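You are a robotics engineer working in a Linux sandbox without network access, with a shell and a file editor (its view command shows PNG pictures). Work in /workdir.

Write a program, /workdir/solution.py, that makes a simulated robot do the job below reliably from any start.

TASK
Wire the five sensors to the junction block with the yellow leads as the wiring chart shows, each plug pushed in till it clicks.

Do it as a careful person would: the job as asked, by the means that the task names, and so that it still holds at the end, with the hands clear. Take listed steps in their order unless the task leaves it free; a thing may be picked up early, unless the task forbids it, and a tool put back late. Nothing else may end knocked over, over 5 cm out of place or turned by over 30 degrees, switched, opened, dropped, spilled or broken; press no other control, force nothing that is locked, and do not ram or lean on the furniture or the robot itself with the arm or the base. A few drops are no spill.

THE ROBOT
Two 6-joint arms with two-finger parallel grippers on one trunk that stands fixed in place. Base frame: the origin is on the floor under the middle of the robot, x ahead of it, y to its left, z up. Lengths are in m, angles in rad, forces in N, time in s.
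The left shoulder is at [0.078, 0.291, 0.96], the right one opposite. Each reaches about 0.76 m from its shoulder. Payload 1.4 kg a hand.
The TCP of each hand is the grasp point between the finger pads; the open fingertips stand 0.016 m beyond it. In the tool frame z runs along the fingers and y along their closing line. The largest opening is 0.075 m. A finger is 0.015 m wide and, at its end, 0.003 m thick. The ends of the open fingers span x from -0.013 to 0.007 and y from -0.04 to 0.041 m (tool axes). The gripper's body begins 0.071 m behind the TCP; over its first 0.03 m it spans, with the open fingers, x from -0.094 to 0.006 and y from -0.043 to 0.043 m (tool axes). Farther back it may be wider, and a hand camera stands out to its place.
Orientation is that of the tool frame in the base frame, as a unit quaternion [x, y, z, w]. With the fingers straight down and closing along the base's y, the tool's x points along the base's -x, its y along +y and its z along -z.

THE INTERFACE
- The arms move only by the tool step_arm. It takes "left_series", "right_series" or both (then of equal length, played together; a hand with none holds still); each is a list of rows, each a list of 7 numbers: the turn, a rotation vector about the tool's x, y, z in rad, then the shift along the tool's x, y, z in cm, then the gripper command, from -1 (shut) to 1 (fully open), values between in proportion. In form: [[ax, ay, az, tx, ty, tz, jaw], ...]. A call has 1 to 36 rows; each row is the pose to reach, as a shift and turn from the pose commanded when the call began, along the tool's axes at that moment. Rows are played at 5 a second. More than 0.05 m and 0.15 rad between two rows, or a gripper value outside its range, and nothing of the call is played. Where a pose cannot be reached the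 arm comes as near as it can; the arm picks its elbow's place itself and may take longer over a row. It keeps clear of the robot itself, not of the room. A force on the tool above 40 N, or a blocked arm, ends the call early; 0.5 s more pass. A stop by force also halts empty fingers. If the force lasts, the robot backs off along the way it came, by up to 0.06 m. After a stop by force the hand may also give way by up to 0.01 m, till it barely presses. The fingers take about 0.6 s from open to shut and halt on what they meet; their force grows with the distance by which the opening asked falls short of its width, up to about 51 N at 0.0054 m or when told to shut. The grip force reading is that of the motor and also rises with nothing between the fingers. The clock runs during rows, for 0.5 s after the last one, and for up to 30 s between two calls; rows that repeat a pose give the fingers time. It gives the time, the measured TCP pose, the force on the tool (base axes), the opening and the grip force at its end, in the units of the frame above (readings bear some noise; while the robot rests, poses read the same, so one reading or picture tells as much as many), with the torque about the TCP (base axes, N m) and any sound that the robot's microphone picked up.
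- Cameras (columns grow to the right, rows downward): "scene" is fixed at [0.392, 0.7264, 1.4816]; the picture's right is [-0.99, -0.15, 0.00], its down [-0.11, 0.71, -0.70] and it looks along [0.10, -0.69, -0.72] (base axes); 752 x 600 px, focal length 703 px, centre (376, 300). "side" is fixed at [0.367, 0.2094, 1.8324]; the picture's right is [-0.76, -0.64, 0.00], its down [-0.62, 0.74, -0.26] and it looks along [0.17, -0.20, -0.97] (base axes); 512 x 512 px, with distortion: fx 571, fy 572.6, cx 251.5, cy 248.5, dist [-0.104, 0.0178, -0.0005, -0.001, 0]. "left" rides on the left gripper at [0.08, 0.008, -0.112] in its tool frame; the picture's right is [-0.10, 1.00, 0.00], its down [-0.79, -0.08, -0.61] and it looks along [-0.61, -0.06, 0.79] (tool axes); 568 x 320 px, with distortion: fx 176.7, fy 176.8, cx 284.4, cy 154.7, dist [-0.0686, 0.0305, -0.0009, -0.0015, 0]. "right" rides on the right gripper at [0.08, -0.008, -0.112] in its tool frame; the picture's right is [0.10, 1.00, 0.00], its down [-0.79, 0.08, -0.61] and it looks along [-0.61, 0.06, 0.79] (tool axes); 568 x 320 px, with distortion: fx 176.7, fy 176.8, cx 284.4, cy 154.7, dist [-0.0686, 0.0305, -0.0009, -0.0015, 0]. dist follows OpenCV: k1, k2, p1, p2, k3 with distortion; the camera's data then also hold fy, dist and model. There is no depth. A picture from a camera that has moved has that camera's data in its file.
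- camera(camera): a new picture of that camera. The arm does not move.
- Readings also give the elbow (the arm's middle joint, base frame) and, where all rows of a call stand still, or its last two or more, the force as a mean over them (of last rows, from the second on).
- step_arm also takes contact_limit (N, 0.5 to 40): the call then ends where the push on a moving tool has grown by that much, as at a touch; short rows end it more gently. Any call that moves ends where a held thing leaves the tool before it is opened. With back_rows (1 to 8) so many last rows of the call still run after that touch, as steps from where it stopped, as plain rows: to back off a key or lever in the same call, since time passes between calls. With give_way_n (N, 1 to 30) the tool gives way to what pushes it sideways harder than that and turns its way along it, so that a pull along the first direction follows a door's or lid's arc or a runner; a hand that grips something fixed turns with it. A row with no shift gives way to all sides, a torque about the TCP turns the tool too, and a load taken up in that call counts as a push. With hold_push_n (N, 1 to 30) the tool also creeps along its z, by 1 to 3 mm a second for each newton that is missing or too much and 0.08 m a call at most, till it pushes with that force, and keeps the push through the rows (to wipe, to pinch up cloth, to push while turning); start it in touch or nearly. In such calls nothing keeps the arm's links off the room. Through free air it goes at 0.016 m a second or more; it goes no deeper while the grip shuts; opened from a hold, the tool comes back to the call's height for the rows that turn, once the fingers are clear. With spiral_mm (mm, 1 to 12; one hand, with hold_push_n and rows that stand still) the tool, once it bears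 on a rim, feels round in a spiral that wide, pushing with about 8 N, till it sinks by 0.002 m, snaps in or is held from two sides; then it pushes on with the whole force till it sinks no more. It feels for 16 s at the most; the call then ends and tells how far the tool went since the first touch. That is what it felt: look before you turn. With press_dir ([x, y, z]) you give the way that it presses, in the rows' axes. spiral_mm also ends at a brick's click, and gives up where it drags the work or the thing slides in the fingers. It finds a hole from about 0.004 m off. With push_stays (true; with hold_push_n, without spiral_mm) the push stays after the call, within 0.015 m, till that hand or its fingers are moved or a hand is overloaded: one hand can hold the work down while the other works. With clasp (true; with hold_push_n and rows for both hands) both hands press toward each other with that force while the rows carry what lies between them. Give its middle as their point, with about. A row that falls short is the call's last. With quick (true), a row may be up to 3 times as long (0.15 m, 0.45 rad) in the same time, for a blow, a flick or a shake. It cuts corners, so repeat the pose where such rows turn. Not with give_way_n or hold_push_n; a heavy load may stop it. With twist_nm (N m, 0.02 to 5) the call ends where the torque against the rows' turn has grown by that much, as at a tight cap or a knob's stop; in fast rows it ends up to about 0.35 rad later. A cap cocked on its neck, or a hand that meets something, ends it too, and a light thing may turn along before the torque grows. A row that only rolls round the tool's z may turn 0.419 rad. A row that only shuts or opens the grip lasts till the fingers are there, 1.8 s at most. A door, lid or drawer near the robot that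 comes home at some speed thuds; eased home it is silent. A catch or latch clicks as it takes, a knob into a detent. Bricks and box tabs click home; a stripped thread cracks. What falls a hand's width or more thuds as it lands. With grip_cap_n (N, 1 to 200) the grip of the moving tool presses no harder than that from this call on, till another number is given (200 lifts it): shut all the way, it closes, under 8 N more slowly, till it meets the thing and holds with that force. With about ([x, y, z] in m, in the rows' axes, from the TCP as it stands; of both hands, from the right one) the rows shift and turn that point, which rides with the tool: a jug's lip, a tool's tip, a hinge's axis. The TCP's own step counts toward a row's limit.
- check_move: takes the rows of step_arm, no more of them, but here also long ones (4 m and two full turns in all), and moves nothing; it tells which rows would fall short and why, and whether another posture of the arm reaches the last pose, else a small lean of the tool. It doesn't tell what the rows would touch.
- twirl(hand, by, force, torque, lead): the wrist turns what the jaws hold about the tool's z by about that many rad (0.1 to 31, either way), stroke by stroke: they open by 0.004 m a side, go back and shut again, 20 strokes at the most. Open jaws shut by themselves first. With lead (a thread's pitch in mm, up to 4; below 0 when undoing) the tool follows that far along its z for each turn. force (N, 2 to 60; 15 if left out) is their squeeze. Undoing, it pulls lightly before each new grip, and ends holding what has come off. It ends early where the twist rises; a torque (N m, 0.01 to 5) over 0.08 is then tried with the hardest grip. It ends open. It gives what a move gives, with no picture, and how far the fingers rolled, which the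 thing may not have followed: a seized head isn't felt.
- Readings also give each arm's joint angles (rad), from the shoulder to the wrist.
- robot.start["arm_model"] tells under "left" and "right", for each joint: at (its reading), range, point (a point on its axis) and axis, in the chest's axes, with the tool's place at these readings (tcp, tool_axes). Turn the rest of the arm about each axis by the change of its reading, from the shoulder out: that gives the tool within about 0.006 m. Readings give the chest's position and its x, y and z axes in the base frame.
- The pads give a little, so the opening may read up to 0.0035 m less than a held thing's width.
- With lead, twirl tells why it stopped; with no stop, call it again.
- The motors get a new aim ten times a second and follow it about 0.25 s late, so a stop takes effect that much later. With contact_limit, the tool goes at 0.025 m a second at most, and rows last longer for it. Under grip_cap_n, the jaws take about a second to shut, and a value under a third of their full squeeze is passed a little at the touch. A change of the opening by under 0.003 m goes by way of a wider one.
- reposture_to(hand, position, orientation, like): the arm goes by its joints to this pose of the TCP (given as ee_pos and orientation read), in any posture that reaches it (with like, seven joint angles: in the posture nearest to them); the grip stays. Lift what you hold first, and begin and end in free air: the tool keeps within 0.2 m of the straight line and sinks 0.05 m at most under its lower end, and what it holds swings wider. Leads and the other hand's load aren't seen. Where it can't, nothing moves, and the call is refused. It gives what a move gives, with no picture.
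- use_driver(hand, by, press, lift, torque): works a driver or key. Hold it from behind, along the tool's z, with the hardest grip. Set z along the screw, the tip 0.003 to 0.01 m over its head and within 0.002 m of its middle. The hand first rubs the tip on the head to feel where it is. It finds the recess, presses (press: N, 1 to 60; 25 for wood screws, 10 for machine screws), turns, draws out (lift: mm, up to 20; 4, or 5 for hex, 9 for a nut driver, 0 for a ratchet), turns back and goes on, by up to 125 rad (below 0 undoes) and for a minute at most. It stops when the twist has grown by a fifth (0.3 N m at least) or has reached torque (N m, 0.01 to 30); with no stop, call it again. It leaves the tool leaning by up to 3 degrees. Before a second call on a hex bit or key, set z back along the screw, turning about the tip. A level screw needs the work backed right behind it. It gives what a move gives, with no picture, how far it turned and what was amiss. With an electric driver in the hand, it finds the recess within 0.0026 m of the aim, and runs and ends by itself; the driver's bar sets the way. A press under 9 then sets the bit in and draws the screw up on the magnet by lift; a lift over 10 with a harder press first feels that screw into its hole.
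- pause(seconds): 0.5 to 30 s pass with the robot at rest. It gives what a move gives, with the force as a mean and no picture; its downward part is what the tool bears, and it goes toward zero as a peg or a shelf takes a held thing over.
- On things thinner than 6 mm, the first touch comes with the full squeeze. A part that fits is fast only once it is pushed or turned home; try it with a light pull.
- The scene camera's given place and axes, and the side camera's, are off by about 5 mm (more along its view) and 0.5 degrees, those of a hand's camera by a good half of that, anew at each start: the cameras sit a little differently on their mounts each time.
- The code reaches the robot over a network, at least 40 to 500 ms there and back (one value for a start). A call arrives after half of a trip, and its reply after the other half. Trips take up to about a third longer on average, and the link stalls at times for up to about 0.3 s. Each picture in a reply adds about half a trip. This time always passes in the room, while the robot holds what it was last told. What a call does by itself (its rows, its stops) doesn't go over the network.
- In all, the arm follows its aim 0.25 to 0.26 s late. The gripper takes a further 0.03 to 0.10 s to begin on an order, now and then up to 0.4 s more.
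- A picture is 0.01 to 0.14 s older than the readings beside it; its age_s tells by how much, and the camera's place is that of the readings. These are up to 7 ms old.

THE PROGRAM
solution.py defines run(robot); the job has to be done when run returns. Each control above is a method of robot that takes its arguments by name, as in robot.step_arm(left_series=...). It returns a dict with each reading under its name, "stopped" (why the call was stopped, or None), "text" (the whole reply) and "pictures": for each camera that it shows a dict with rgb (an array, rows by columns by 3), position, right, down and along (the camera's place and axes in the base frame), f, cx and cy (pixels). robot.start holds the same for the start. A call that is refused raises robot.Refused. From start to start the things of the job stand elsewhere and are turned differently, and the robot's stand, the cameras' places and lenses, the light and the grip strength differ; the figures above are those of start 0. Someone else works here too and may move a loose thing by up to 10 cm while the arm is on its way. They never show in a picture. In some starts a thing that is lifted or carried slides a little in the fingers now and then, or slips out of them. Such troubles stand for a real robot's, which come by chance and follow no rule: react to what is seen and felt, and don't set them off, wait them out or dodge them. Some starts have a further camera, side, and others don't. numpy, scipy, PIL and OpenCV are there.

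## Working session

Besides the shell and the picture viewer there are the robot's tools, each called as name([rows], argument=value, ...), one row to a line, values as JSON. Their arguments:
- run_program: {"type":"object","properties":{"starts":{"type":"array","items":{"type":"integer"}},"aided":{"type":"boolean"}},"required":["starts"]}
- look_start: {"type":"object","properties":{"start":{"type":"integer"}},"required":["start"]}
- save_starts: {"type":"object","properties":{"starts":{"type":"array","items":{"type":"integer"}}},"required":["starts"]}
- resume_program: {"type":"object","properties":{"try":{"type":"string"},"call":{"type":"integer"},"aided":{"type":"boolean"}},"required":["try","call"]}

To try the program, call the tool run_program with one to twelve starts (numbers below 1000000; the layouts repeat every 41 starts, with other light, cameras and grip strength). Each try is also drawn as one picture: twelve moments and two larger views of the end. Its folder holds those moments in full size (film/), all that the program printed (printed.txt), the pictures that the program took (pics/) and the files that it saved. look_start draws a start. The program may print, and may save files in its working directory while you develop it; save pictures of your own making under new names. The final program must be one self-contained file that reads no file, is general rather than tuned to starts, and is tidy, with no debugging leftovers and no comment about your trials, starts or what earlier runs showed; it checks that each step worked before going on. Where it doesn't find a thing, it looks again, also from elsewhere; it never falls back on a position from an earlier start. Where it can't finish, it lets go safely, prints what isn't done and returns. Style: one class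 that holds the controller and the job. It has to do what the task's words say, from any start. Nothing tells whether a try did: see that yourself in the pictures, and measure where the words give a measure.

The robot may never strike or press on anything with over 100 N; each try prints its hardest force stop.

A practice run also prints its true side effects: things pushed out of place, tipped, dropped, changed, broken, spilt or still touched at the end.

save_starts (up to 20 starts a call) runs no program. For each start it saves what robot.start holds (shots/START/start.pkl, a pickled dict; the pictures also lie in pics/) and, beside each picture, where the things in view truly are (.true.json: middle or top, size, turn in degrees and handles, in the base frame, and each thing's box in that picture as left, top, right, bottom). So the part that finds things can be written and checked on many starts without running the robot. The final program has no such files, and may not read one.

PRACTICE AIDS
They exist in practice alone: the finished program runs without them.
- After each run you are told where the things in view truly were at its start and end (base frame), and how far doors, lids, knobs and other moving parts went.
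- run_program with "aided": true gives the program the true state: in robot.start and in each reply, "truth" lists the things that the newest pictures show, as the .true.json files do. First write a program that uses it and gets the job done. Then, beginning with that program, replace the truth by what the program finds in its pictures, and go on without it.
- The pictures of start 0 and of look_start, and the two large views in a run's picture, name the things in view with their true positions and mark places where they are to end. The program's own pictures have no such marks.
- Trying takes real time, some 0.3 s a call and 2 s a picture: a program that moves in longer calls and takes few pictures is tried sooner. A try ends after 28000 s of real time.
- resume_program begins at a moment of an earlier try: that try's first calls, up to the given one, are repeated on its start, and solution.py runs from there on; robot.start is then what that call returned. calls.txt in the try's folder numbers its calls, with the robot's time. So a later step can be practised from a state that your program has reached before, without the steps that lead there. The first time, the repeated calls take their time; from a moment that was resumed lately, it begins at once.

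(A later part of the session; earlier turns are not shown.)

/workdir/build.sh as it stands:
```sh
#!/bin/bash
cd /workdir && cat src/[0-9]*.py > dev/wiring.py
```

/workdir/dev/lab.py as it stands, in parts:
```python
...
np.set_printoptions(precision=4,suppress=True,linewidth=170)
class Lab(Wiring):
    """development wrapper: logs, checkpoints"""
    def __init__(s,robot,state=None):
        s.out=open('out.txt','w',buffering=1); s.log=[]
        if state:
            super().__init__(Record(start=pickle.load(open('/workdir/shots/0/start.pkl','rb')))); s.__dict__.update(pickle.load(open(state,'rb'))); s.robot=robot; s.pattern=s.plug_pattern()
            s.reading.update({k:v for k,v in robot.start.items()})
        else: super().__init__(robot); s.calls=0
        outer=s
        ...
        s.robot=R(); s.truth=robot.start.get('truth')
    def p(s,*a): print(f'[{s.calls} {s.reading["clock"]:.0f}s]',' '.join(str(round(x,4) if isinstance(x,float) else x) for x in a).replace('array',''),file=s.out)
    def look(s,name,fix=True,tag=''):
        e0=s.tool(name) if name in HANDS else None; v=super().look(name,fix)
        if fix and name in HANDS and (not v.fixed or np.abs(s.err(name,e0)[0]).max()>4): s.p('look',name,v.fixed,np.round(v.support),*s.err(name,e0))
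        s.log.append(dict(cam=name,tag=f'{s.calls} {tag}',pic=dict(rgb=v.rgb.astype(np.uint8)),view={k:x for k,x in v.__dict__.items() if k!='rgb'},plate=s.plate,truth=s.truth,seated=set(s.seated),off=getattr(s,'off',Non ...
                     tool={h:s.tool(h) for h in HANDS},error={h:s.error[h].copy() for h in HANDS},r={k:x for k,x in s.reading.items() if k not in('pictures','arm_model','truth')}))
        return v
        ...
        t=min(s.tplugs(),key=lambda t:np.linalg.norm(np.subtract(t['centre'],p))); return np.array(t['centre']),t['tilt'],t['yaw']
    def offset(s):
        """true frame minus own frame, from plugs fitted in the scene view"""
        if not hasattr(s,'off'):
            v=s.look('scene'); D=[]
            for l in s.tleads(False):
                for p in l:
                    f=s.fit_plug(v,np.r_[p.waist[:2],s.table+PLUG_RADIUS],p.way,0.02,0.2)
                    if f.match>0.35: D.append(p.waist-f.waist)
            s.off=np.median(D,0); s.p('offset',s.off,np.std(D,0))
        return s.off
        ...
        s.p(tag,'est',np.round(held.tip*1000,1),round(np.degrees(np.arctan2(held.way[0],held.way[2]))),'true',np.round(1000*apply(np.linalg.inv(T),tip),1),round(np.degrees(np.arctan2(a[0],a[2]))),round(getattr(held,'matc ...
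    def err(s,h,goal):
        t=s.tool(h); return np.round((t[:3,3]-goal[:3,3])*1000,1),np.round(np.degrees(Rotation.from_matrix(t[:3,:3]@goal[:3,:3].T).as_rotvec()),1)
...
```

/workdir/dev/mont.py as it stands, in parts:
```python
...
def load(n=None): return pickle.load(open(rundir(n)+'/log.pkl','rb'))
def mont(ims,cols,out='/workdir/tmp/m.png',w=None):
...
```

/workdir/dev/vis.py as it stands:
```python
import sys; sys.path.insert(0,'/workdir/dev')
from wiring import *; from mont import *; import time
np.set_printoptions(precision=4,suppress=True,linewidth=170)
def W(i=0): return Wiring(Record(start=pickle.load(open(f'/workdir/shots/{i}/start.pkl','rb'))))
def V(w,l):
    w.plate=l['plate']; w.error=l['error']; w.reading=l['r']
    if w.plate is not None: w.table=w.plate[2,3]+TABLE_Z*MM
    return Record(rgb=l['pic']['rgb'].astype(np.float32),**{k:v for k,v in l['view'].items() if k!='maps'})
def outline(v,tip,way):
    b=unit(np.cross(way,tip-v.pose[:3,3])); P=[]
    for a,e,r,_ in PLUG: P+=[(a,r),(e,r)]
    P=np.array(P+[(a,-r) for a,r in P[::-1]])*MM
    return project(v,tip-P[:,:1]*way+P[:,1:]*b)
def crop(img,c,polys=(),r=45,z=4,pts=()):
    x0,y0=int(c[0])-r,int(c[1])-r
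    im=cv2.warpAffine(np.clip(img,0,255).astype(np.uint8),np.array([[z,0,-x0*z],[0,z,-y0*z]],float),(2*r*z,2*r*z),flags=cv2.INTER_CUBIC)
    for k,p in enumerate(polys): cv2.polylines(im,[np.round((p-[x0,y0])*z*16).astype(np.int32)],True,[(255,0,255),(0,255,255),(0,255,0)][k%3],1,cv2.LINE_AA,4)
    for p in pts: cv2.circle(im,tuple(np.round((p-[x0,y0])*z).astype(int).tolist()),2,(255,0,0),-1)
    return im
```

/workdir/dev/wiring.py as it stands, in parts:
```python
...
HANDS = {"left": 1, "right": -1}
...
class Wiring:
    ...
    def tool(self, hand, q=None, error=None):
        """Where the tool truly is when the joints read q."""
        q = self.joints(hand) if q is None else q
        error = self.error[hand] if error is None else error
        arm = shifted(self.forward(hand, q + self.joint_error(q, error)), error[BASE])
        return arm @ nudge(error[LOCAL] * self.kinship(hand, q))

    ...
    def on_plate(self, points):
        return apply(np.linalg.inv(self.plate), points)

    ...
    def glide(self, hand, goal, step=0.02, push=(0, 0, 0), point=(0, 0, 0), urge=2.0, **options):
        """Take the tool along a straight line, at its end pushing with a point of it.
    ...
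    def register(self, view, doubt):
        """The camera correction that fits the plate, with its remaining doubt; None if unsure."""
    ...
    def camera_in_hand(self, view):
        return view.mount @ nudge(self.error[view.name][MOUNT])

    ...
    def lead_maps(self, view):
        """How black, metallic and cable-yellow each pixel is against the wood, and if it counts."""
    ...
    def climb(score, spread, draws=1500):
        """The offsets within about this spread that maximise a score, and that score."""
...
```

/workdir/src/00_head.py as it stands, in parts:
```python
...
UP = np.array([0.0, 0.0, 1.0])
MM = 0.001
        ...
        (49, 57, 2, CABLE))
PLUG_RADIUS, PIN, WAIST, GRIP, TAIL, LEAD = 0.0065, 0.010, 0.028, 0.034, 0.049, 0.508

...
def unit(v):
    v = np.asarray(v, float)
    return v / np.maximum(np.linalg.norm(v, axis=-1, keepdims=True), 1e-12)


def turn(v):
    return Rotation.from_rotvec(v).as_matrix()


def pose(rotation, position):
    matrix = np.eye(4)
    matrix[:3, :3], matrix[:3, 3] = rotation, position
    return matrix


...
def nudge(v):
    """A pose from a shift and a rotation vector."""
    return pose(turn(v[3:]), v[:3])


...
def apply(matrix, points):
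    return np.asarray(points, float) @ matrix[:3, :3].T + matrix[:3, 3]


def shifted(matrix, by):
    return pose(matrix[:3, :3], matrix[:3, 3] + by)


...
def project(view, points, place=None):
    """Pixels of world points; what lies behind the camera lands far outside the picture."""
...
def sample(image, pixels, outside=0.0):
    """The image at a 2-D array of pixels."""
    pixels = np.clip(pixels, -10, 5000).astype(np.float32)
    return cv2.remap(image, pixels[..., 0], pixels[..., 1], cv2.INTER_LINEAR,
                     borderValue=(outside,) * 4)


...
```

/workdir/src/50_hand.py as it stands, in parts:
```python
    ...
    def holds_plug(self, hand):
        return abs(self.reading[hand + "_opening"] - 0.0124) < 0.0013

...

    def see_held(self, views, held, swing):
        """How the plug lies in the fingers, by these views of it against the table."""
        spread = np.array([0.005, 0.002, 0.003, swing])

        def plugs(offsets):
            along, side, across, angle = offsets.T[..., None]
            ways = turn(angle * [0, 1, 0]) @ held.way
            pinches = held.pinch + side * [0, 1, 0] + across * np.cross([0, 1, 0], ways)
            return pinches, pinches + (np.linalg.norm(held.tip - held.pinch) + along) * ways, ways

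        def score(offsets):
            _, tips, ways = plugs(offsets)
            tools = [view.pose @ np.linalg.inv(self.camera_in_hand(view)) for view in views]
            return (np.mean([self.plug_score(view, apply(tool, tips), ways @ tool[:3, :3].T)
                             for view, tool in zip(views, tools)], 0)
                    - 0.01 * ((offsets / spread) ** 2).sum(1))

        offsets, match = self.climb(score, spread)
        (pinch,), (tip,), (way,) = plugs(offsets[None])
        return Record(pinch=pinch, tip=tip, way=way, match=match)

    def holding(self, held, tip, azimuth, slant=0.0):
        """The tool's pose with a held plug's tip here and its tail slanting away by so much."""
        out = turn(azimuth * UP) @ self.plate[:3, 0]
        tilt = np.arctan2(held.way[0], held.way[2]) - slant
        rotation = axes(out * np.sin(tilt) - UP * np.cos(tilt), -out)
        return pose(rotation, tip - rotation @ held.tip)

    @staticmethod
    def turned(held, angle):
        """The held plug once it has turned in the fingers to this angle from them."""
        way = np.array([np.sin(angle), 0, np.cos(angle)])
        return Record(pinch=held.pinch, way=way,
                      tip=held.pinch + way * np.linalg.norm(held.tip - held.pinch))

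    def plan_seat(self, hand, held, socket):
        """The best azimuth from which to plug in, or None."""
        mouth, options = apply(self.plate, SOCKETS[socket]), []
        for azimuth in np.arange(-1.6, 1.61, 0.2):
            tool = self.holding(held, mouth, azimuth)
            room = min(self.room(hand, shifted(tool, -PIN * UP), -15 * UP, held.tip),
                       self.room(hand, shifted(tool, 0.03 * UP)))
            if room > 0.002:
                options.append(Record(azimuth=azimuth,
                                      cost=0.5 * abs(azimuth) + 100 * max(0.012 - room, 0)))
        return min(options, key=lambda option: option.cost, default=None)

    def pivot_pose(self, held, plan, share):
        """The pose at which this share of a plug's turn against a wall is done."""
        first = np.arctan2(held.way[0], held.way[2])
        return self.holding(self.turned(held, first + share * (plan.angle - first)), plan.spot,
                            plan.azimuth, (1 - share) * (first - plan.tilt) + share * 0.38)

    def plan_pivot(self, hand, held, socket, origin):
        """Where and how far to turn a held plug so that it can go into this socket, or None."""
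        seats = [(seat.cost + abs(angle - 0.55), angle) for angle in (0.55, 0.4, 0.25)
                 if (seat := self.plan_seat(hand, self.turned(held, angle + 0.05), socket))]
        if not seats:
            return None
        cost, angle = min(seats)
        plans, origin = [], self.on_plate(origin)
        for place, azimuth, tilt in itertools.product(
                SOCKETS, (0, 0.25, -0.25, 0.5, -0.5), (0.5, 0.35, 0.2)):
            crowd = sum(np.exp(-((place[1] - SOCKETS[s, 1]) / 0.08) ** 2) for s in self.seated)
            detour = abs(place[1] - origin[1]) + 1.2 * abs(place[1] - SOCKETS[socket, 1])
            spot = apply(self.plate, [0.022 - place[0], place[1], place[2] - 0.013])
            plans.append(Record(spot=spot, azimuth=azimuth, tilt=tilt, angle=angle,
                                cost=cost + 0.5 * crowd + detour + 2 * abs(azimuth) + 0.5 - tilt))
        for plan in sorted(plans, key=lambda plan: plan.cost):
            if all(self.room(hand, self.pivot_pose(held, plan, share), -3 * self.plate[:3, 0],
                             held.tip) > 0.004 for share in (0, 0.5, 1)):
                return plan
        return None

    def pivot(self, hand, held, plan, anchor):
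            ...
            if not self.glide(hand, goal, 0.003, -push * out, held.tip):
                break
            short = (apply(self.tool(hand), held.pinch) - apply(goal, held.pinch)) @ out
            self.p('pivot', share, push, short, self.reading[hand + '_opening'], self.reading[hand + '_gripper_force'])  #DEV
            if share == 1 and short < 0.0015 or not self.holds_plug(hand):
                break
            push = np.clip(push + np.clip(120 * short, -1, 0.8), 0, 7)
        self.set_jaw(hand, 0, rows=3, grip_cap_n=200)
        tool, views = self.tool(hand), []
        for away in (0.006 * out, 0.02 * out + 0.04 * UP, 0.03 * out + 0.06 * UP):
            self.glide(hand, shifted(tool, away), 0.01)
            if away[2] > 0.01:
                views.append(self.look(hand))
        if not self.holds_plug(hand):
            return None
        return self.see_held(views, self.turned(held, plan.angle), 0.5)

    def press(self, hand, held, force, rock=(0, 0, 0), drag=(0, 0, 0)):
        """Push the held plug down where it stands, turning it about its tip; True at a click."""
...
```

```bash
cd /workdir && cat runs/021_start7/out.txt | cut -c1-190 | head -90
```

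```text
[8 10s] look left True [184. 193.] [7.5 5.6 5.5] [-0.2  2.6 -0.6]
[8 10s] calibrate left True [184. 193.]
[10 17s] calibrate left True [ 87. 106.]
[12 24s] calibrate left True [ 95. 112.]
[15 34s] look right True [158. 171.] [ 7.1 -3.5  3.1] [-1.7  1.5  0.1]
[15 34s] calibrate right True [158. 171.]
[17 41s] calibrate right True [68. 89.]
[19 49s] calibrate right True [113. 135.]
[20 55s] True
[21 55s] offset [-0.0079 -0.0048 -0.0057] [0.0003 0.0012 0.0001]
[23 55s] CHECKPOINT None
[23 55s] PLUG 0 [ 0.0719 -0.3382 -0.0255] [-0.0384 -0.9993  0.    ] 0.0065 namespace(hand='right', style=namespace(yaw=np.float64(0.0), tilt=0.42, lean=0, hover=0.0, back=0.034, cost=np.floa
[25 63s] look right False [30. 60.] [ 0.  0. -0.] [ 0. -0. -0.]
[25 63s] pick fit [ 0.3913 -0.2498  0.7527] [-0.0305 -0.9995  0.    ] 0.6318
[27 65s] look right True [49. 60.] [5.8 2.2 0.1] [ 0.2 -0.1  0.1]
[27 65s] pick fit [ 0.397  -0.2473  0.7527] [-0.0305 -0.9995  0.    ] 0.5733
[32 71s] landed [ 0.3 -0.4  1.5] [ 0.1  0.  -0.2]
[34 74s] shut 0.0124 [-1.1 -1.1  1.9] [-0.3  0.3 -0.3]
[35 75s] lifted est [31.   0.  24.5] 66 true [27.9  2.7 27.4] 66 0 at [  69.8 -366.2   -0.5]
[36 75s] seen est [30.5  0.1 21.8] 66 true [27.3  3.  26.2] 66 0.56 at [  69.8 -366.2   -0.5]
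[36 75s] pivot plan namespace(spot=([0.3452, 0.1345, 0.7652]), azimuth=0, tilt=0.5, angle=0.55, cost=np.float64(0.9306158175363155))
[40 85s] wall est [30.5  0.1 21.8] 66 true [ -45.1 -283.1   75.3] -64 0.56 at [ 117.6 -239.2  -25.5]
[42 88s] pivot 0.35 0.7 0.0021 0.013 6.6
[43 89s] pivot 0.7 0.9467 0.004 0.0131 6.8
[44 91s] pivot 1 1.427 0.004 0.0131 4.5
[45 92s] pivot 1 1.9058 -0.0052 0.0132 4.9
[53 103s] over est [20.9 -0.6 34.2] 38 true [ 216.7 -271.7  -44.8] 128 0.37 at [ 117.6 -239.2  -25.5]
[57 109s] touch est [20.9 -0.6 34.2] 38 true [ 202.5 -275.   -75.4] 128 0.37 at [ 117.6 -239.2  -25.5]
[58 110s] press 4 [-0.  0.  0.] [0 0 0] [-0.2  1.4  0.6] [ 0.  -0.5  5.1] []
[59 112s] press 9 [-0.  0.  0.] [0 0 0] [-0.9  0.7 -0.8] [-0.7 -1.1  9.1] []
[60 113s] press 15 [-0.  0.  0.] [0 0 0] [-3.4 -1.2 -3.2] [-0.1  1.2 13.4] []
[61 115s] press 15 [-0.101   0.0648  0.    ] [0 0 0] [-2.3 -1.8 -2.4] [-2.2 -2.1 14. ] []
[62 117s] press 15 [ 0.101  -0.0648 -0.    ] [0 0 0] [-4.6  0.1 -5.3] [ 0.5  0.8 14.6] []
[62 117s] failed est [20.9 -0.6 34.2] 38 true [ 180.2 -276.2 -101.7] 136 0.37 at [ 117.6 -239.2  -25.5]
[63 120s] press 1 [0 0 0] [0 0 0] [-2.6 -1.   1. ] [-1.9 -4.1  2.6] []
[65 122s] over est [20.9 -0.6 34.2] 38 true [ 208.5 -276.3  -59.4] 127 0.37 at [ 117.6 -239.2  -25.5]
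[71 129s] touch est [20.9 -0.6 34.2] 38 true [ 200.5 -273.7  -73.1] 128 0.37 at [ 117.6 -239.2  -25.5]
[72 130s] press 4 [-0.  0.  0.] [0 0 0] [-0.6 -1.4 -0.5] [-0.4  2.1  5.8] []
[73 132s] press 9 [-0.  0.  0.] [0 0 0] [-1.9 -2.  -2.5] [-1.3  2.6  8.8] []
[74 134s] press 15 [-0.  0.  0.] [0 0 0] [-5.3 -3.3 -4.5] [-0.2 -1.2 15.6] []
[75 135s] press 15 [-0.101   0.0648  0.    ] [0 0 0] [-4.8 -3.  -3.6] [-2.1 -3.5 15.6] []
[76 137s] press 15 [ 0.101  -0.0648 -0.    ] [0 0 0] [-7.1 -1.4 -6.4] [ 0.7  1.7 12.9] []
[76 137s] failed est [20.9 -0.6 34.2] 38 true [ 176.8 -278.2 -100. ] 136 0.37 at [ 117.6 -239.2  -25.5]
[77 140s] press 1 [0 0 0] [0 0 0] [-4.1 -3.  -0.6] [-1.7 -3.1  2.5] []
[79 142s] over est [20.9 -0.6 34.2] 38 true [ 207.5 -274.9  -57.6] 127 0.37 at [ 117.6 -239.2  -25.5]
[85 149s] touch est [20.9 -0.6 34.2] 38 true [ 201.1 -274.2  -75. ] 128 0.37 at [ 117.6 -239.2  -25.5]
[86 151s] press 4 [-0.  0.  0.] [0 0 0] [-0.5  0.  -1.3] [-1.7 -1.6  3.9] []
[87 152s] press 9 [-0.  0.  0.] [0 0 0] [-1.7 -0.5 -2.4] [-0.2  1.  10.1] []
[88 154s] press 15 [-0.  0.  0.] [0 0 0] [-5.  -1.8 -4.9] [ 0.6  1.  15.5] []
[89 156s] press 15 [-0.101   0.0648  0.    ] [0 0 0] [-3.9 -1.9 -3.8] [-1.3 -3.1 16.4] []
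[90 158s] press 15 [ 0.101  -0.0648 -0.    ] [0 0 0] [-5.5 -0.6 -6.5] [ 0.9  1.9 12.7] []
[90 158s] failed est [20.9 -0.6 34.2] 38 true [ 176.9 -277.5 -102. ] 136 0.37 at [ 117.6 -239.2  -25.5]
[91 161s] press 1 [0 0 0] [0 0 0] [-5.  -2.9 -0.9] [-1.4 -3.3  2.1] []
[93 163s] over est [20.9 -0.6 34.2] 38 true [ 210.3 -274.8  -59.9] 127 0.37 at [ 117.6 -239.2  -25.5]
[98 169s] touch est [20.9 -0.6 34.2] 38 true [ 201.  -274.2  -76.3] 128 0.37 at [ 117.6 -239.2  -25.5]
[99 170s] press 4 [-0.  0.  0.] [0 0 0] [-1.5  0.8 -1.2] [-2.4 -2.6  4.6] []
[100 172s] press 9 [-0.  0.  0.] [0 0 0] [-2.8  0.5 -2. ] [1.2 2.7 6.5] []
[101 174s] press 15 [-0.  0.  0.] [0 0 0] [-6.5 -1.  -4.9] [-0.8 -3.2 16.7] []
[102 175s] press 15 [-0.101   0.0648  0.    ] [0 0 0] [-4.5 -1.5 -3.3] [-2.3 -3.8 16.5] []
[103 177s] press 15 [ 0.101  -0.0648 -0.    ] [0 0 0] [-6.1 -0.1 -6.1] [ 0.9  0.4 14.1] []
[103 177s] failed est [20.9 -0.6 34.2] 38 true [ 177.9 -278.5 -100.6] 136 0.37 at [ 117.6 -239.2  -25.5]
[104 181s] press 1 [0 0 0] [0 0 0] [-4.  -3.8 -0.7] [-3.7 -6.7  3.4] []
[111 193s] CHECKPOINT None
[111 193s] PLUG 0 [ 0.1165 -0.2112 -0.0255] [ 0.0384 -0.9993  0.    ] 0.0065 namespace(hand='right', style=namespace(yaw=np.float64(0.0), tilt=0.42, lean=0, hover=0.0, back=0.034, cost=np.fl
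[114 202s] pick fit [ 0.4411 -0.1202  0.7527] [ 0.0401 -0.9992  0.    ] 0.6153
[116 204s] pick fit [ 0.4413 -0.1204  0.7527] [ 0.0563 -0.9984  0.    ] 0.6603
[120 209s] landed [ 2.   3.  -0.8] [ 0.6 -0.4  0.1]
[122 212s] shut 0.0124 [ 1.4  1.9 -0.3] [ 0.4 -0.4  0. ]
[123 213s] lifted est [31.   0.  24.5] 66 true [30.1  2.  25.9] 66 0 at [ 118.5 -241.2   -1.5]
[124 213s] seen est [32.7  0.1 21. ] 71 true [29.9  1.8 25.2] 66 0.53 at [ 118.5 -241.2   -1.5]
[124 213s] pivot plan namespace(spot=([0.3452, 0.1345, 0.7652]), azimuth=0, tilt=0.5, angle=0.55, cost=np.float64(0.8036158731191954))
[129 223s] wall est [32.7  0.1 21. ] 71 true [ -82.2 -329.2   95.4] 45 0.53 at [ 161.7 -288.2  -25.5]
[131 226s] pivot 0.35 0.7 0.0016 0.013 5.9
[132 228s] pivot 0.7 0.8892 0.0033 0.0131 5.3
[133 229s] pivot 1 1.2829 0.0018 0.0131 5.2
[134 230s] pivot 1 1.498 0.0011 0.0131 4.7
[142 242s] over est [22.6 -0.3 35.8] 42 true [20.6  3.1 37.7] 45 0.6 at [ 3.8 86.4 30. ]
[147 248s] touch est [22.6 -0.3 35.8] 42 true [20.3  3.4 38.2] 43 0.6 at [-0.3 86.4 -1. ]
[148 250s] press 4 [-0.  0.  0.] [0 0 0] [ 0.4 -2.8 -2.4] [0.3 1.6 3.6] []
[149 252s] press 9 [-0.  0.  0.] [0 0 0] [-1.1 -3.6 -5.6] [1.3 2.6 5.1] []
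[150 253s] press 15 [-0.  0.  0.] [0 0 0] [-3.7 -5.6 -9.6] [ 1.7  2.5 11. ] []
[151 253s]    >> step_arm heard: snap
[151 255s] press 15 [-0.101   0.0648  0.    ] [0 0 0] [ -4.4  -6.  -13.3] [-1.2 -2.6 14.2] ['snap']
[157 267s] CHECKPOINT None
[157 267s] Traceback (most recent call last):
  File "/workdir/dev/lab.py", line 75, in run
    try: f(w)
         ~^^^
  File "solution.py", line 20, in job
    else: p=[p for l in L for p in l if l[0].up!=l[1].up and not p.up][0]
```

View /workdir/runs/021_start7/film.png

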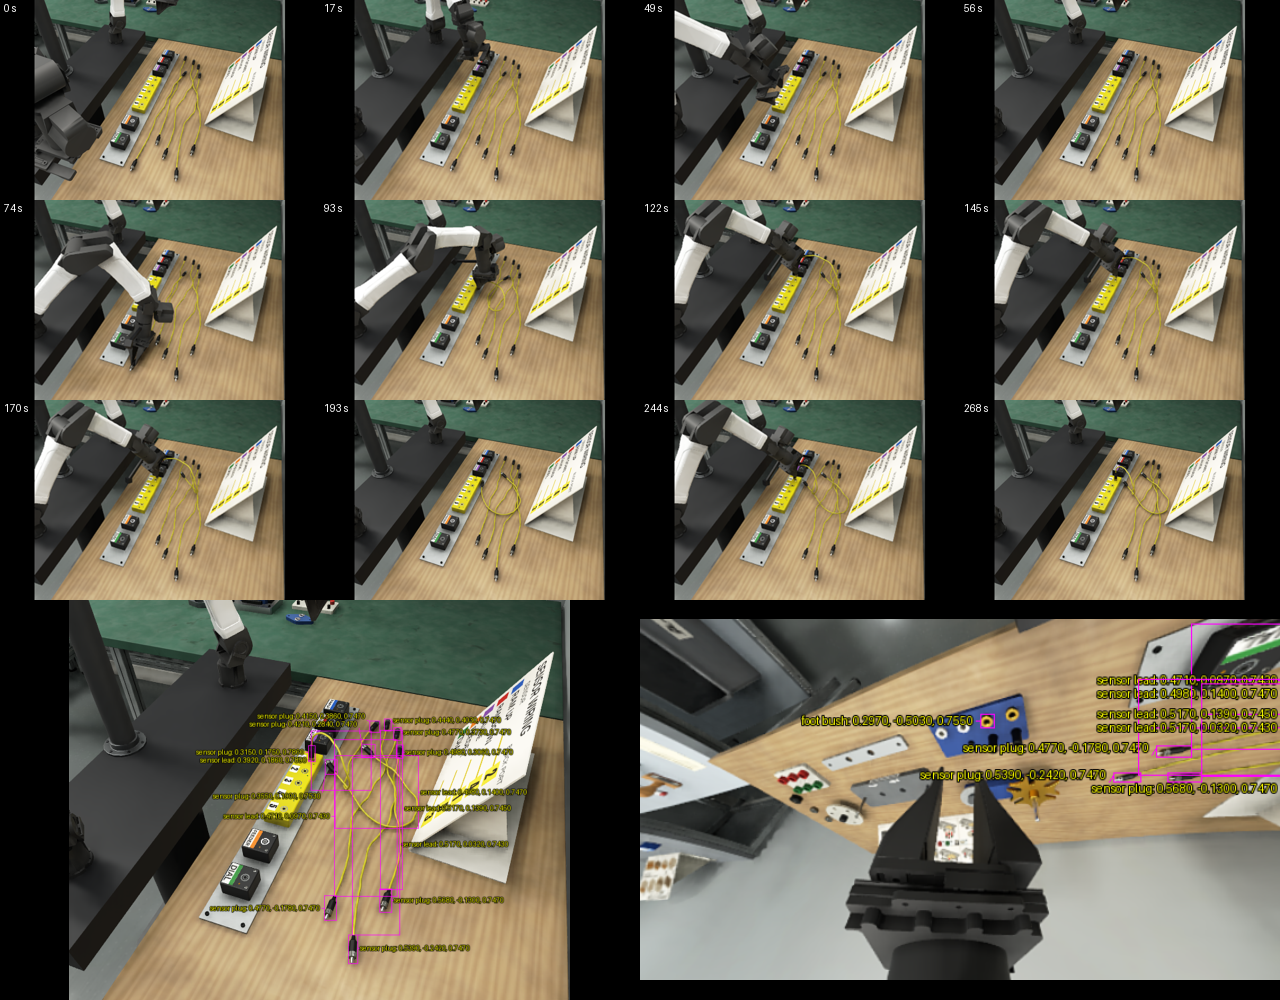

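```bash
cd /workdir && python - <<'E'
import sys; sys.path.insert(0,'/workdir/dev')
from vis import *
L=load('21_7')
for t in L[-1]['truth'][:6]: print(t)
print([(i,l['tag'].strip()) for i,l in enumerate(L)])
mont([lab(L[i]['pic']['rgb'],L[i]['tag']) for i in (12,14,15,16,17,18,29,30,31) if i<len(L)],3)
E
```

```text
{'name': 'sensor lead', 'centre': [0.498, 0.14, 0.747], 'corners': [[0.529, 0.05, 0.748], [0.578, 0.115, 0.743], [0.441, 0.267, 0.747], [0.374, 0.172, 0.751]], 'top_z': 0.753}
{'name': 'sensor plug', 'centre': [0.421, 0.284, 0.747], 'size': [0.013, 0.013, 0.045], 'yaw': -129.0, 'tilt': 90, 'foot_top_z': [0.737, 0.756]}
{'name': 'sensor plug', 'centre': [0.355, 0.19, 0.753], 'size': [0.013, 0.013, 0.045], 'yaw': -136.0, 'tilt': 93, 'foot_top_z': [0.742, 0.763]}
{'name': 'sensor lead', 'centre': [0.392, 0.186, 0.789], 'corners': [[0.315, 0.176, 0.812], [0.429, 0.1, 0.8], [0.409, 0.36, 0.747], [0.409, 0.36, 0.747]], 'top_z': 0.865}
{'name': 'sensor plug', 'centre': [0.415, 0.386, 0.747], 'size': [0.013, 0.013, 0.045], 'yaw': -159.0, 'tilt': 90, 'foot_top_z': [0.74, 0.753]}
{'name': 'sensor plug', 'centre': [0.315, 0.175, 0.786], 'size': [0.013, 0.013, 0.045], 'yaw': -124.0, 'tilt': 4, 'foot_top_z': [0.763, 0.808]}
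[(0, '2'), (1, '5'), (2, '6'), (3, '8'), (4, '10'), (5, '12'), (6, '15'), (7, '17'), (8, '19'), (9, '21'), (10, '22 survey'), (11, '23 survey'), (12, '25'), (13, '27'), (14, '36'), (15, '38'), (16, '49'), (17, '51'), (18, '53'), (19, '65'), (20, '79'), (21, '93'), (22, '110 survey'), (23, '111 survey'), (24, '114'), (25, '116'), (26, '124'), (27, '126'), (28, '138'), (29, '140'), (30, '142'), (31, '156 survey'), (32, '157 survey')]
```

View /workdir/tmp/m.png

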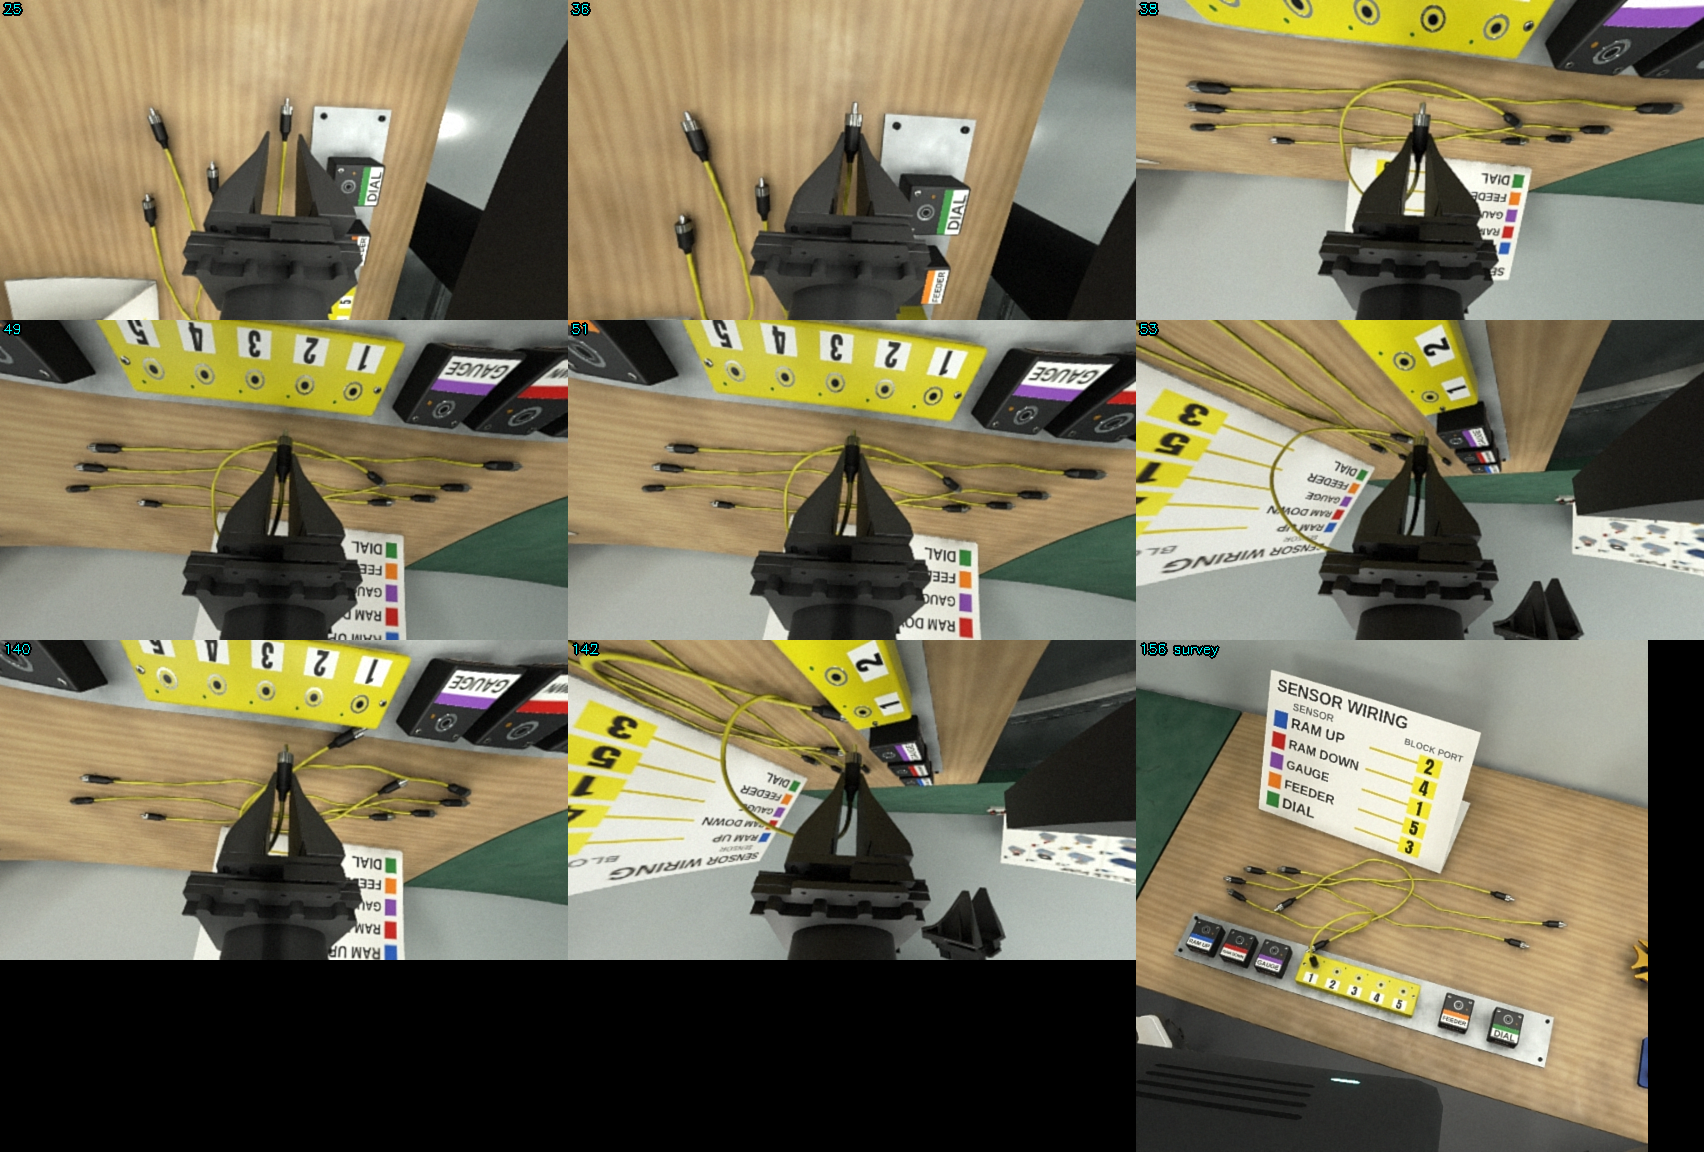

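```bash
cd /workdir && python - <<'E'
import sys; sys.path.insert(0,'/workdir/dev')
from vis import *
ims=[];ms=[]
for r,tags in (('21_7',(36,49,53,138,140)),('21_11',None),('17_5',(58,))):
    L=load(r); w=W(0)
    if tags is None: tags=[int(l['tag'].split()[0]) for l in L if l['cam'] in HANDS][-4:-1]
    for l in L:
        if int(l['tag'].split()[0]) in tags:
            v=V(w,l); m=w.lead_maps(v); ims.append(lab(crop(v.rgb,(285,128),r=36,z=3)[:,30:-30],l['tag'])); ms.append(crop(m[...,:3]*255,(285,128),r=36,z=3)[:,30:-30])
mont(ims+ms,len(ims))
E
grep -v '>>' runs/021_start11/out.txt | cut -c1-150 | sed -n '12,45p'
```

```text
[23 58s] PLUG 0 [ 0.0821 -0.3357 -0.0255] [ 0.0384 -0.9993  0.    ] 0.0065 namespace(hand='right', style=namespace(yaw=np.float64(0.0), tilt=0.42, lea
[25 68s] look right False [26. 59.] [-0.  0. -0.] [ 0. -0. -0.]
[25 68s] pick fit [ 0.3931 -0.2038  0.746 ] [ 0.0247 -0.9997  0.    ] 0.6225
[27 70s] pick fit [ 0.3953 -0.2014  0.746 ] [ 0.0134 -0.9999  0.    ] 0.6089
[32 78s] landed [-1.6 -0.7  0.8] [-0.3  0.5 -0.2]
[34 81s] shut 0.0123 [-2.  -1.2  1.1] [-0.6  0.6 -0.2]
[35 82s] lifted est [31.  -0.  24.5] 66 true [27.7  1.6 25.6] 66 0 at [  81.4 -362.7    0.5]
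[36 82s] seen est [30.   0.3 21.1] 69 true [27.1  2.  25.8] 66 0.53 at [  81.4 -362.7    0.5]
[36 82s] pivot plan namespace(spot=([0.3359, 0.0931, 0.7585]), azimuth=0, tilt=0.5, angle=0.55, cost=np.float64(0.8448575008306063))
[38 89s] look right False [27. 33.] [-0.  0. -0.] [ 0.  0. -0.]
[41 94s] wall est [30.   0.3 21.1] 69 true [29.9 -0.5 27.6] 66 0.53 at [ 28.8 -45.3 -22.4]
[43 98s] pivot 0.35 0.7 0.001 0.013 7.1
[44 99s] pivot 0.7 0.8243 0.0033 0.013 6.7
[45 101s] pivot 1 1.2256 0.0053 0.013 4.8
[46 102s] pivot 1 1.8639 0.002 0.0132 5.0
[47 104s] pivot 1 2.1064 -0.0009 0.0132 5.2
[55 116s] over est [19.1 -0.1 33.7] 39 true [ 165.3 -283.5   -8.4] 129 0.52 at [ 163.5 -193.2  -25.5]
[59 123s] touch est [19.1 -0.1 33.7] 39 true [ 147.6 -286.5  -35.3] 128 0.52 at [ 163.5 -193.2  -25.5]
[60 124s] press 4 [-0.  0.  0.] [0 0 0] [ 0.3 -2.2 -2.6] [-0.6 -0.1  2. ] []
[61 126s] press 9 [-0.  0.  0.] [0 0 0] [-0.5 -3.  -5. ] [-0.9  1.2  7.7] []
[63 130s] press 15 [-0.  0.  0.] [0 0 0] [ 0.1 -1.3 -7.2] [-0.2 -1.5 -1.2] ['snap']
[69 141s] CHECKPOINT None
[69 141s] Traceback (most recent call last):
  File "/workdir/dev/lab.py", line 75, in run
    try: f(w)
         ~^^^
  File "solution.py", line 20, in job
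    else: p=[p for l in L for p in l if l[0].up!=l[1].up and not p.up][0]
            ~~~~~~~~~~~~~~~~~~~~~~~~~~~~~~~~~~~~~~~~~~~~~~~~~~~~~~~~~~^^^
IndexError: list index out of range
```

View /workdir/tmp/m.png

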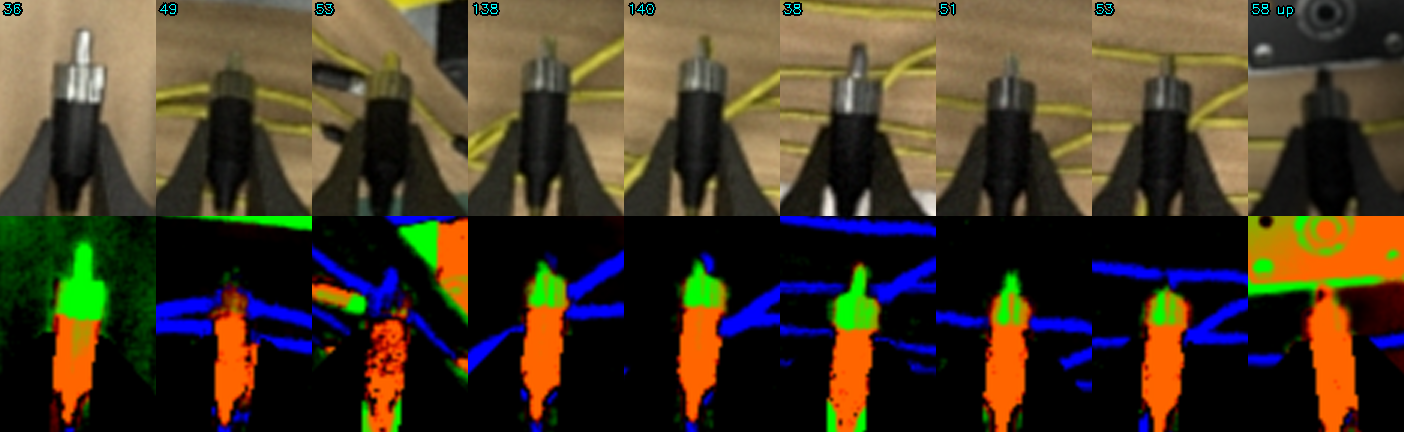

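```bash
cd /workdir && python - <<'E'
s=open('src/50_hand.py').read()
a=s.index('    def see_held'); b=s.index('    def holding')
s=s[:a]+s[b:]
s=s.replace('''        tool, views = self.tool(hand), []
        for away in (0.006 * out, 0.02 * out + 0.04 * UP, 0.03 * out + 0.06 * UP):
            self.glide(hand, shifted(tool, away), 0.01)
            if away[2] > 0.01:
                views.append(self.look(hand))
        if not self.holds_plug(hand):
            return None
        return self.see_held(views, self.turned(held, plan.angle), 0.5)
''','''        tool, views = self.tool(hand), []
        wall = self.touch(hand, plan.spot - PIN_RADIUS * self.plate[:3, 0], self.plate[:3, 0])
        self.glide(hand, shifted(tool, 0.006 * out), 0.01)
        for away in (0.03 * out + 0.025 * UP, 0.012 * out + 0.04 * UP):
            self.glide(hand, shifted(tool, away), 0.01)
            views.append(self.look(hand))
        if not self.holds_plug(hand):
            return None
        return self.see_held(views, self.turned(held, plan.angle), 0.5, wall)
''')
s=s.replace("[0.022 - place[0], place[1], place[2] - 0.013]","[0.02 - place[0] + PIN_RADIUS, place[1], place[2] - 0.013]")
open('src/50_hand.py','w').write(s)
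open('src/45_held.py','w').write('''
    @staticmethod
    def plug_edges():
        """Points on a plug's edges: along, facing, across, normal ahead and across, two weights.

        The first weight counts a step from black to lighter, the second a step of any kind.
        """
        rows = [(along, radius * np.cos(angle), radius * np.sin(angle), 1, 0, *weights)
                for along, radius, angles, weights in (
                    (19, 5.8, np.linspace(-0.9, 0.9, 7), (2, 0)),
                    (10, 6.3, (-1, -0.8, -0.6, 0.6, 0.8, 1), (0, 1)), (0, 1, (-0.5, 0.5), (0, 1)))
                for angle in angles]
        rows += [(along, 0, side * radius, 0, side, *weights)
                 for begin, end, radius, weights in ((20, 30, 5.8, (1, 0)), (11, 19, 6.3, (0, 1)))
                 for along in range(begin, end, 2) for side in (1, -1)]
        return (np.array(rows) * [MM, MM, MM, MM, MM, 1, 1]).T

    def held_score(self, view, tips, ways):
        """How well the edges of plugs, given in the tool's frame, match a hand's view."""
        along, facing, across, ahead, outward, lighter, other = self.plug_edges()[:, :, None]
        eye = self.camera_in_hand(view)
        tips, ways = tips[:, None], ways[:, None]
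        rays = unit(tips - eye[:3, 3])
        sides = unit(np.cross(ways, rays))
        points = tips - along * ways + facing * np.cross(ways, sides) + across * sides
        normals = ahead * np.cross(rays, sides) + outward * sides
        image = np.tanh(view.rgb / np.median(view.rgb[95:130, 255:315, 1])).astype(np.float32)
        step = (sample(image, project(view, points + normals, eye))
                - sample(image, project(view, points - normals, eye)))
        return (lighter * step + other * np.abs(step)).mean((1, 2))

    def touch(self, hand, point, normal):
        """The surface on which a hand bears just now, in its tool's frame; None if unseen."""
        view = self.look(hand, fix=False)
        found = self.register(view, np.diag([0.003] * 3 + [0.012] * 3) ** 2)
        if not found:
            return None
        frame = self.camera_in_hand(view) @ np.linalg.inv(view.pose @ nudge(found[0]))
        return Record(point=apply(frame, point), normal=frame[:3, :3] @ normal)

    def see_held(self, views, held, swing, surface=None):
        """How the plug lies in the fingers, by views of it and by a surface that it touched."""
        spread = np.array([0.005, 0.002, 0.003, swing])

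        def plugs(offsets):
            along, side, across, angle = offsets.T[..., None]
            ways = turn(angle * [0, 1, 0]) @ held.way
            pinches = held.pinch + side * [0, 1, 0] + across * np.cross([0, 1, 0], ways)
            return pinches, pinches + (np.linalg.norm(held.tip - held.pinch) + along) * ways, ways

        def score(offsets):
            _, tips, ways = plugs(offsets)
            misfit = ((offsets / spread) ** 2).sum(1)
            if surface:
                cosine = ways @ surface.normal
                sine = np.sqrt(1 - cosine ** 2)
                clear = (tips - surface.point) @ surface.normal - np.maximum(
                    PIN_RADIUS * sine, PIN * cosine + PLUG_RADIUS * sine)
                misfit += 2 * np.log1p((clear / 0.0012) ** 2)
            return np.mean([self.held_score(view, tips, ways) for view in views], 0) - 0.02 * misfit

        offsets, match = self.climb(score, spread, 3000)
        (pinch,), (tip,), (way,) = plugs(offsets[None])
        return Record(pinch=pinch, tip=tip, way=way, match=match)
''')
s=open('src/00_head.py').read()
s=s.replace("PLUG_RADIUS, PIN, WAIST, GRIP, TAIL, LEAD = 0.0065, 0.010, 0.028, 0.034, 0.049, 0.508","PLUG_RADIUS, PIN_RADIUS, LEAD = 0.0065, 0.0022, 0.508\nPIN, WAIST, GRIP, TAIL = 0.010, 0.028, 0.034, 0.049")
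open('src/00_head.py','w').write(s)
s=open('dev/lab.py').read()
a=s.index('    def offset'); b=s.index('    def err(')
s=s[:a]+'''    def own(s): return s.plate@np.linalg.inv(true_plate(s.plate))
    def tleads(s):
        L=[]
        for t in s.truth:
            if t['name']=='sensor lead' or (t['name']=='sensor plug' and (not L or len(L[-1])==2)): L.append([])
            if t['name']=='sensor plug': L[-1].append(Record(c=apply(s.own(),t['centre']),tilt=t['tilt']))
        return L
    def report(s,h,held,tag):
        T=s.tool(h); c=held.tip-0.0225*held.way; out=''
        P=[p for l in s.tleads() for p in l if np.linalg.norm(p.c-apply(T,c))<0.02] if s.truth else []
        if P: out=f'err {np.round(1000*(apply(np.linalg.inv(T),P[0].c)-c),1)} tilt {P[0].tilt} at {np.round(1000*s.on_plate(P[0].c),1)}'
        s.p(tag,'est',np.round(held.tip*1000,1),round(np.degrees(np.arctan2(held.way[0],held.way[2]))),round(getattr(held,'match',0),2),'tilt',round(np.degrees(np.arccos(-T[2,:3]@held.way))),out)
'''+s[b:]
s=s.replace("class Lab(Wiring):","def true_plate(P): return pose(np.eye(3),[0.265+0.05*round((P[0,3]-0.265)/0.05),0.041+0.05*round((P[1,3]-0.041)/0.05),0.772])\nclass Lab(Wiring):")
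s=s.replace(",off=getattr(s,'off',None)","").replace(".replace('array','')",".replace('array','').replace('namespace','').replace('np.float64','')")
open('dev/lab.py','w').write(s)
E
./build.sh; cat > dev/t4.py <<'E'
import sys; sys.path.insert(0,'/workdir/dev')
from vis import *
from lab import true_plate
for r in sys.argv[1:]:
    L=load(r); w=W(0)
    for l in L:
        h=l['cam']
        if h in HANDS and abs(l['view']['opening']-0.0124)<0.001 and l['view']['fixed']:
            v=V(w,l); T=v.pose@np.linalg.inv(w.camera_in_hand(v)); M=np.linalg.inv(T)@w.plate@np.linalg.inv(true_plate(w.plate))
            P=[(apply(M,t['centre']),t['tilt']) for t in l['truth'] if t['name']=='sensor plug']; P=[p for p in P if np.linalg.norm(p[0])<0.04]
            if not P: continue
            c,tilt=P[0]; phi=np.radians(tilt)+np.arctan2(-T[2,0],-T[2,2]); way=np.array([np.sin(phi),0,np.cos(phi)])
            tip=c+0.0225*way; ray=unit(tip-w.camera_in_hand(v)[:3,3]); up=np.cross([0,1,0],ray)
            o,m=w.climb(lambda o: w.held_score(v,tip+o[:,:1]*up+o[:,1:2]*[0,1,0]+o[:,2:]*ray*0,way+0*o),np.array([0.006,0.004,0.001]))
            print(r,l['tag'],round(np.degrees(phi)),np.round(c*1000,1),'seen-true',np.round(o[:2]*1000,1),round(m,2))
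E
python dev/t4.py 21_7 21_11 17_5
```

```text
21_7 36  67 [10.   2.4 17.8] seen-true [-2.2 -2.8] 0.34
21_7 38  67 [ 9.6 -0.5 15.8] seen-true [-1.1  0.1] 0.35
21_7 49  34 [ 4.2 -2.9 23.5] seen-true [-0.5  1.2] 0.31
21_7 51  34 [ 3.4 -0.9 21.4] seen-true [0.2 0.9] 0.29
21_7 53  42 [ 2.3  0.7 22. ] seen-true [ 0.8 -0.7] 0.33
21_7 65  42 [ 2.2  0.3 21.7] seen-true [ 0.9 -0.6] 0.3
21_7 79  40 [ 2.4  0.8 21.3] seen-true [ 0.6 -0.9] 0.28
21_7 93  40 [ 2.2  0.  21.8] seen-true [ 0.7 -0.4] 0.31
21_7 124  66 [12.6  1.2 16.9] seen-true [-2.4 -1.4] 0.38
21_7 126  67 [10.7 -1.5 16.4] seen-true [-0.5  1.1] 0.38
21_7 138  44 [ 7.9 -1.2 20.6] seen-true [-0.4  1.3] 0.35
21_7 140  44 [ 7.5 -1.3 20.6] seen-true [0.1 1. ] 0.35
21_7 142  45 [ 6.3  0.7 19.6] seen-true [ 0.2 -0.8] 0.31
21_11 36  65 [ 9.3  3.2 17.3] seen-true [-2.4 -2.8] 0.37
21_11 51  45 [ 4.7 -0.4 17.9] seen-true [-0.2  0.7] 0.32
21_11 53  45 [ 5.6 -1.1 17.9] seen-true [-0.8  1.2] 0.36
21_11 55  45 [ 4.6 -0.3 18.2] seen-true [ 0.  -0.1] 0.28
17_5 31 shut 73 [ 4.8 -1.6 13.1] seen-true [0.5 1.7] 0.26
17_5 33 lift 73 [ 4.2 -2.1 14.4] seen-true [0.1 2. ] 0.25
17_5 35 a 73 [ 6.7 -2.1 13.8] seen-true [-0.4  1. ] 0.27
17_5 37 b 73 [ 6.6 -2.6 14.4] seen-true [-0.8  1.3] 0.26
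17_5 39 c 73 [ 6.6 -2.4 14.6] seen-true [-0.7  1.2] 0.36
17_5 41 t0 73 [ 6.8 -2.7 14.3] seen-true [-1.4  1.5] 0.4
17_5 43 t0.25 73 [ 6.6 -2.4 14.3] seen-true [-0.7  1.3] 0.38
17_5 45 t0.5 72 [ 6.4 -2.7 14.7] seen-true [-0.9  1.4] 0.37
17_5 47 t0.75 66 [ 5.5 -2.2 14.9] seen-true [-0.4  1.3] 0.33
17_5 49 t1 44 [ 2.  -2.9 19.4] seen-true [-0.4  1.8] 0.39
17_5 51 t1 41 [ 1.  -2.4 19.5] seen-true [-0.2  1.4] 0.35
17_5 53 t1 36 [ 0.  -2.6 20.2] seen-true [-0.3  1.1] 0.26
17_5 55 hard 36 [-0.1 -2.4 20.1] seen-true [-0.5  0.9] 0.26
17_5 58 up 37 [-0.4 -2.7 21.2] seen-true [-0.5  0.9] 0.34
```

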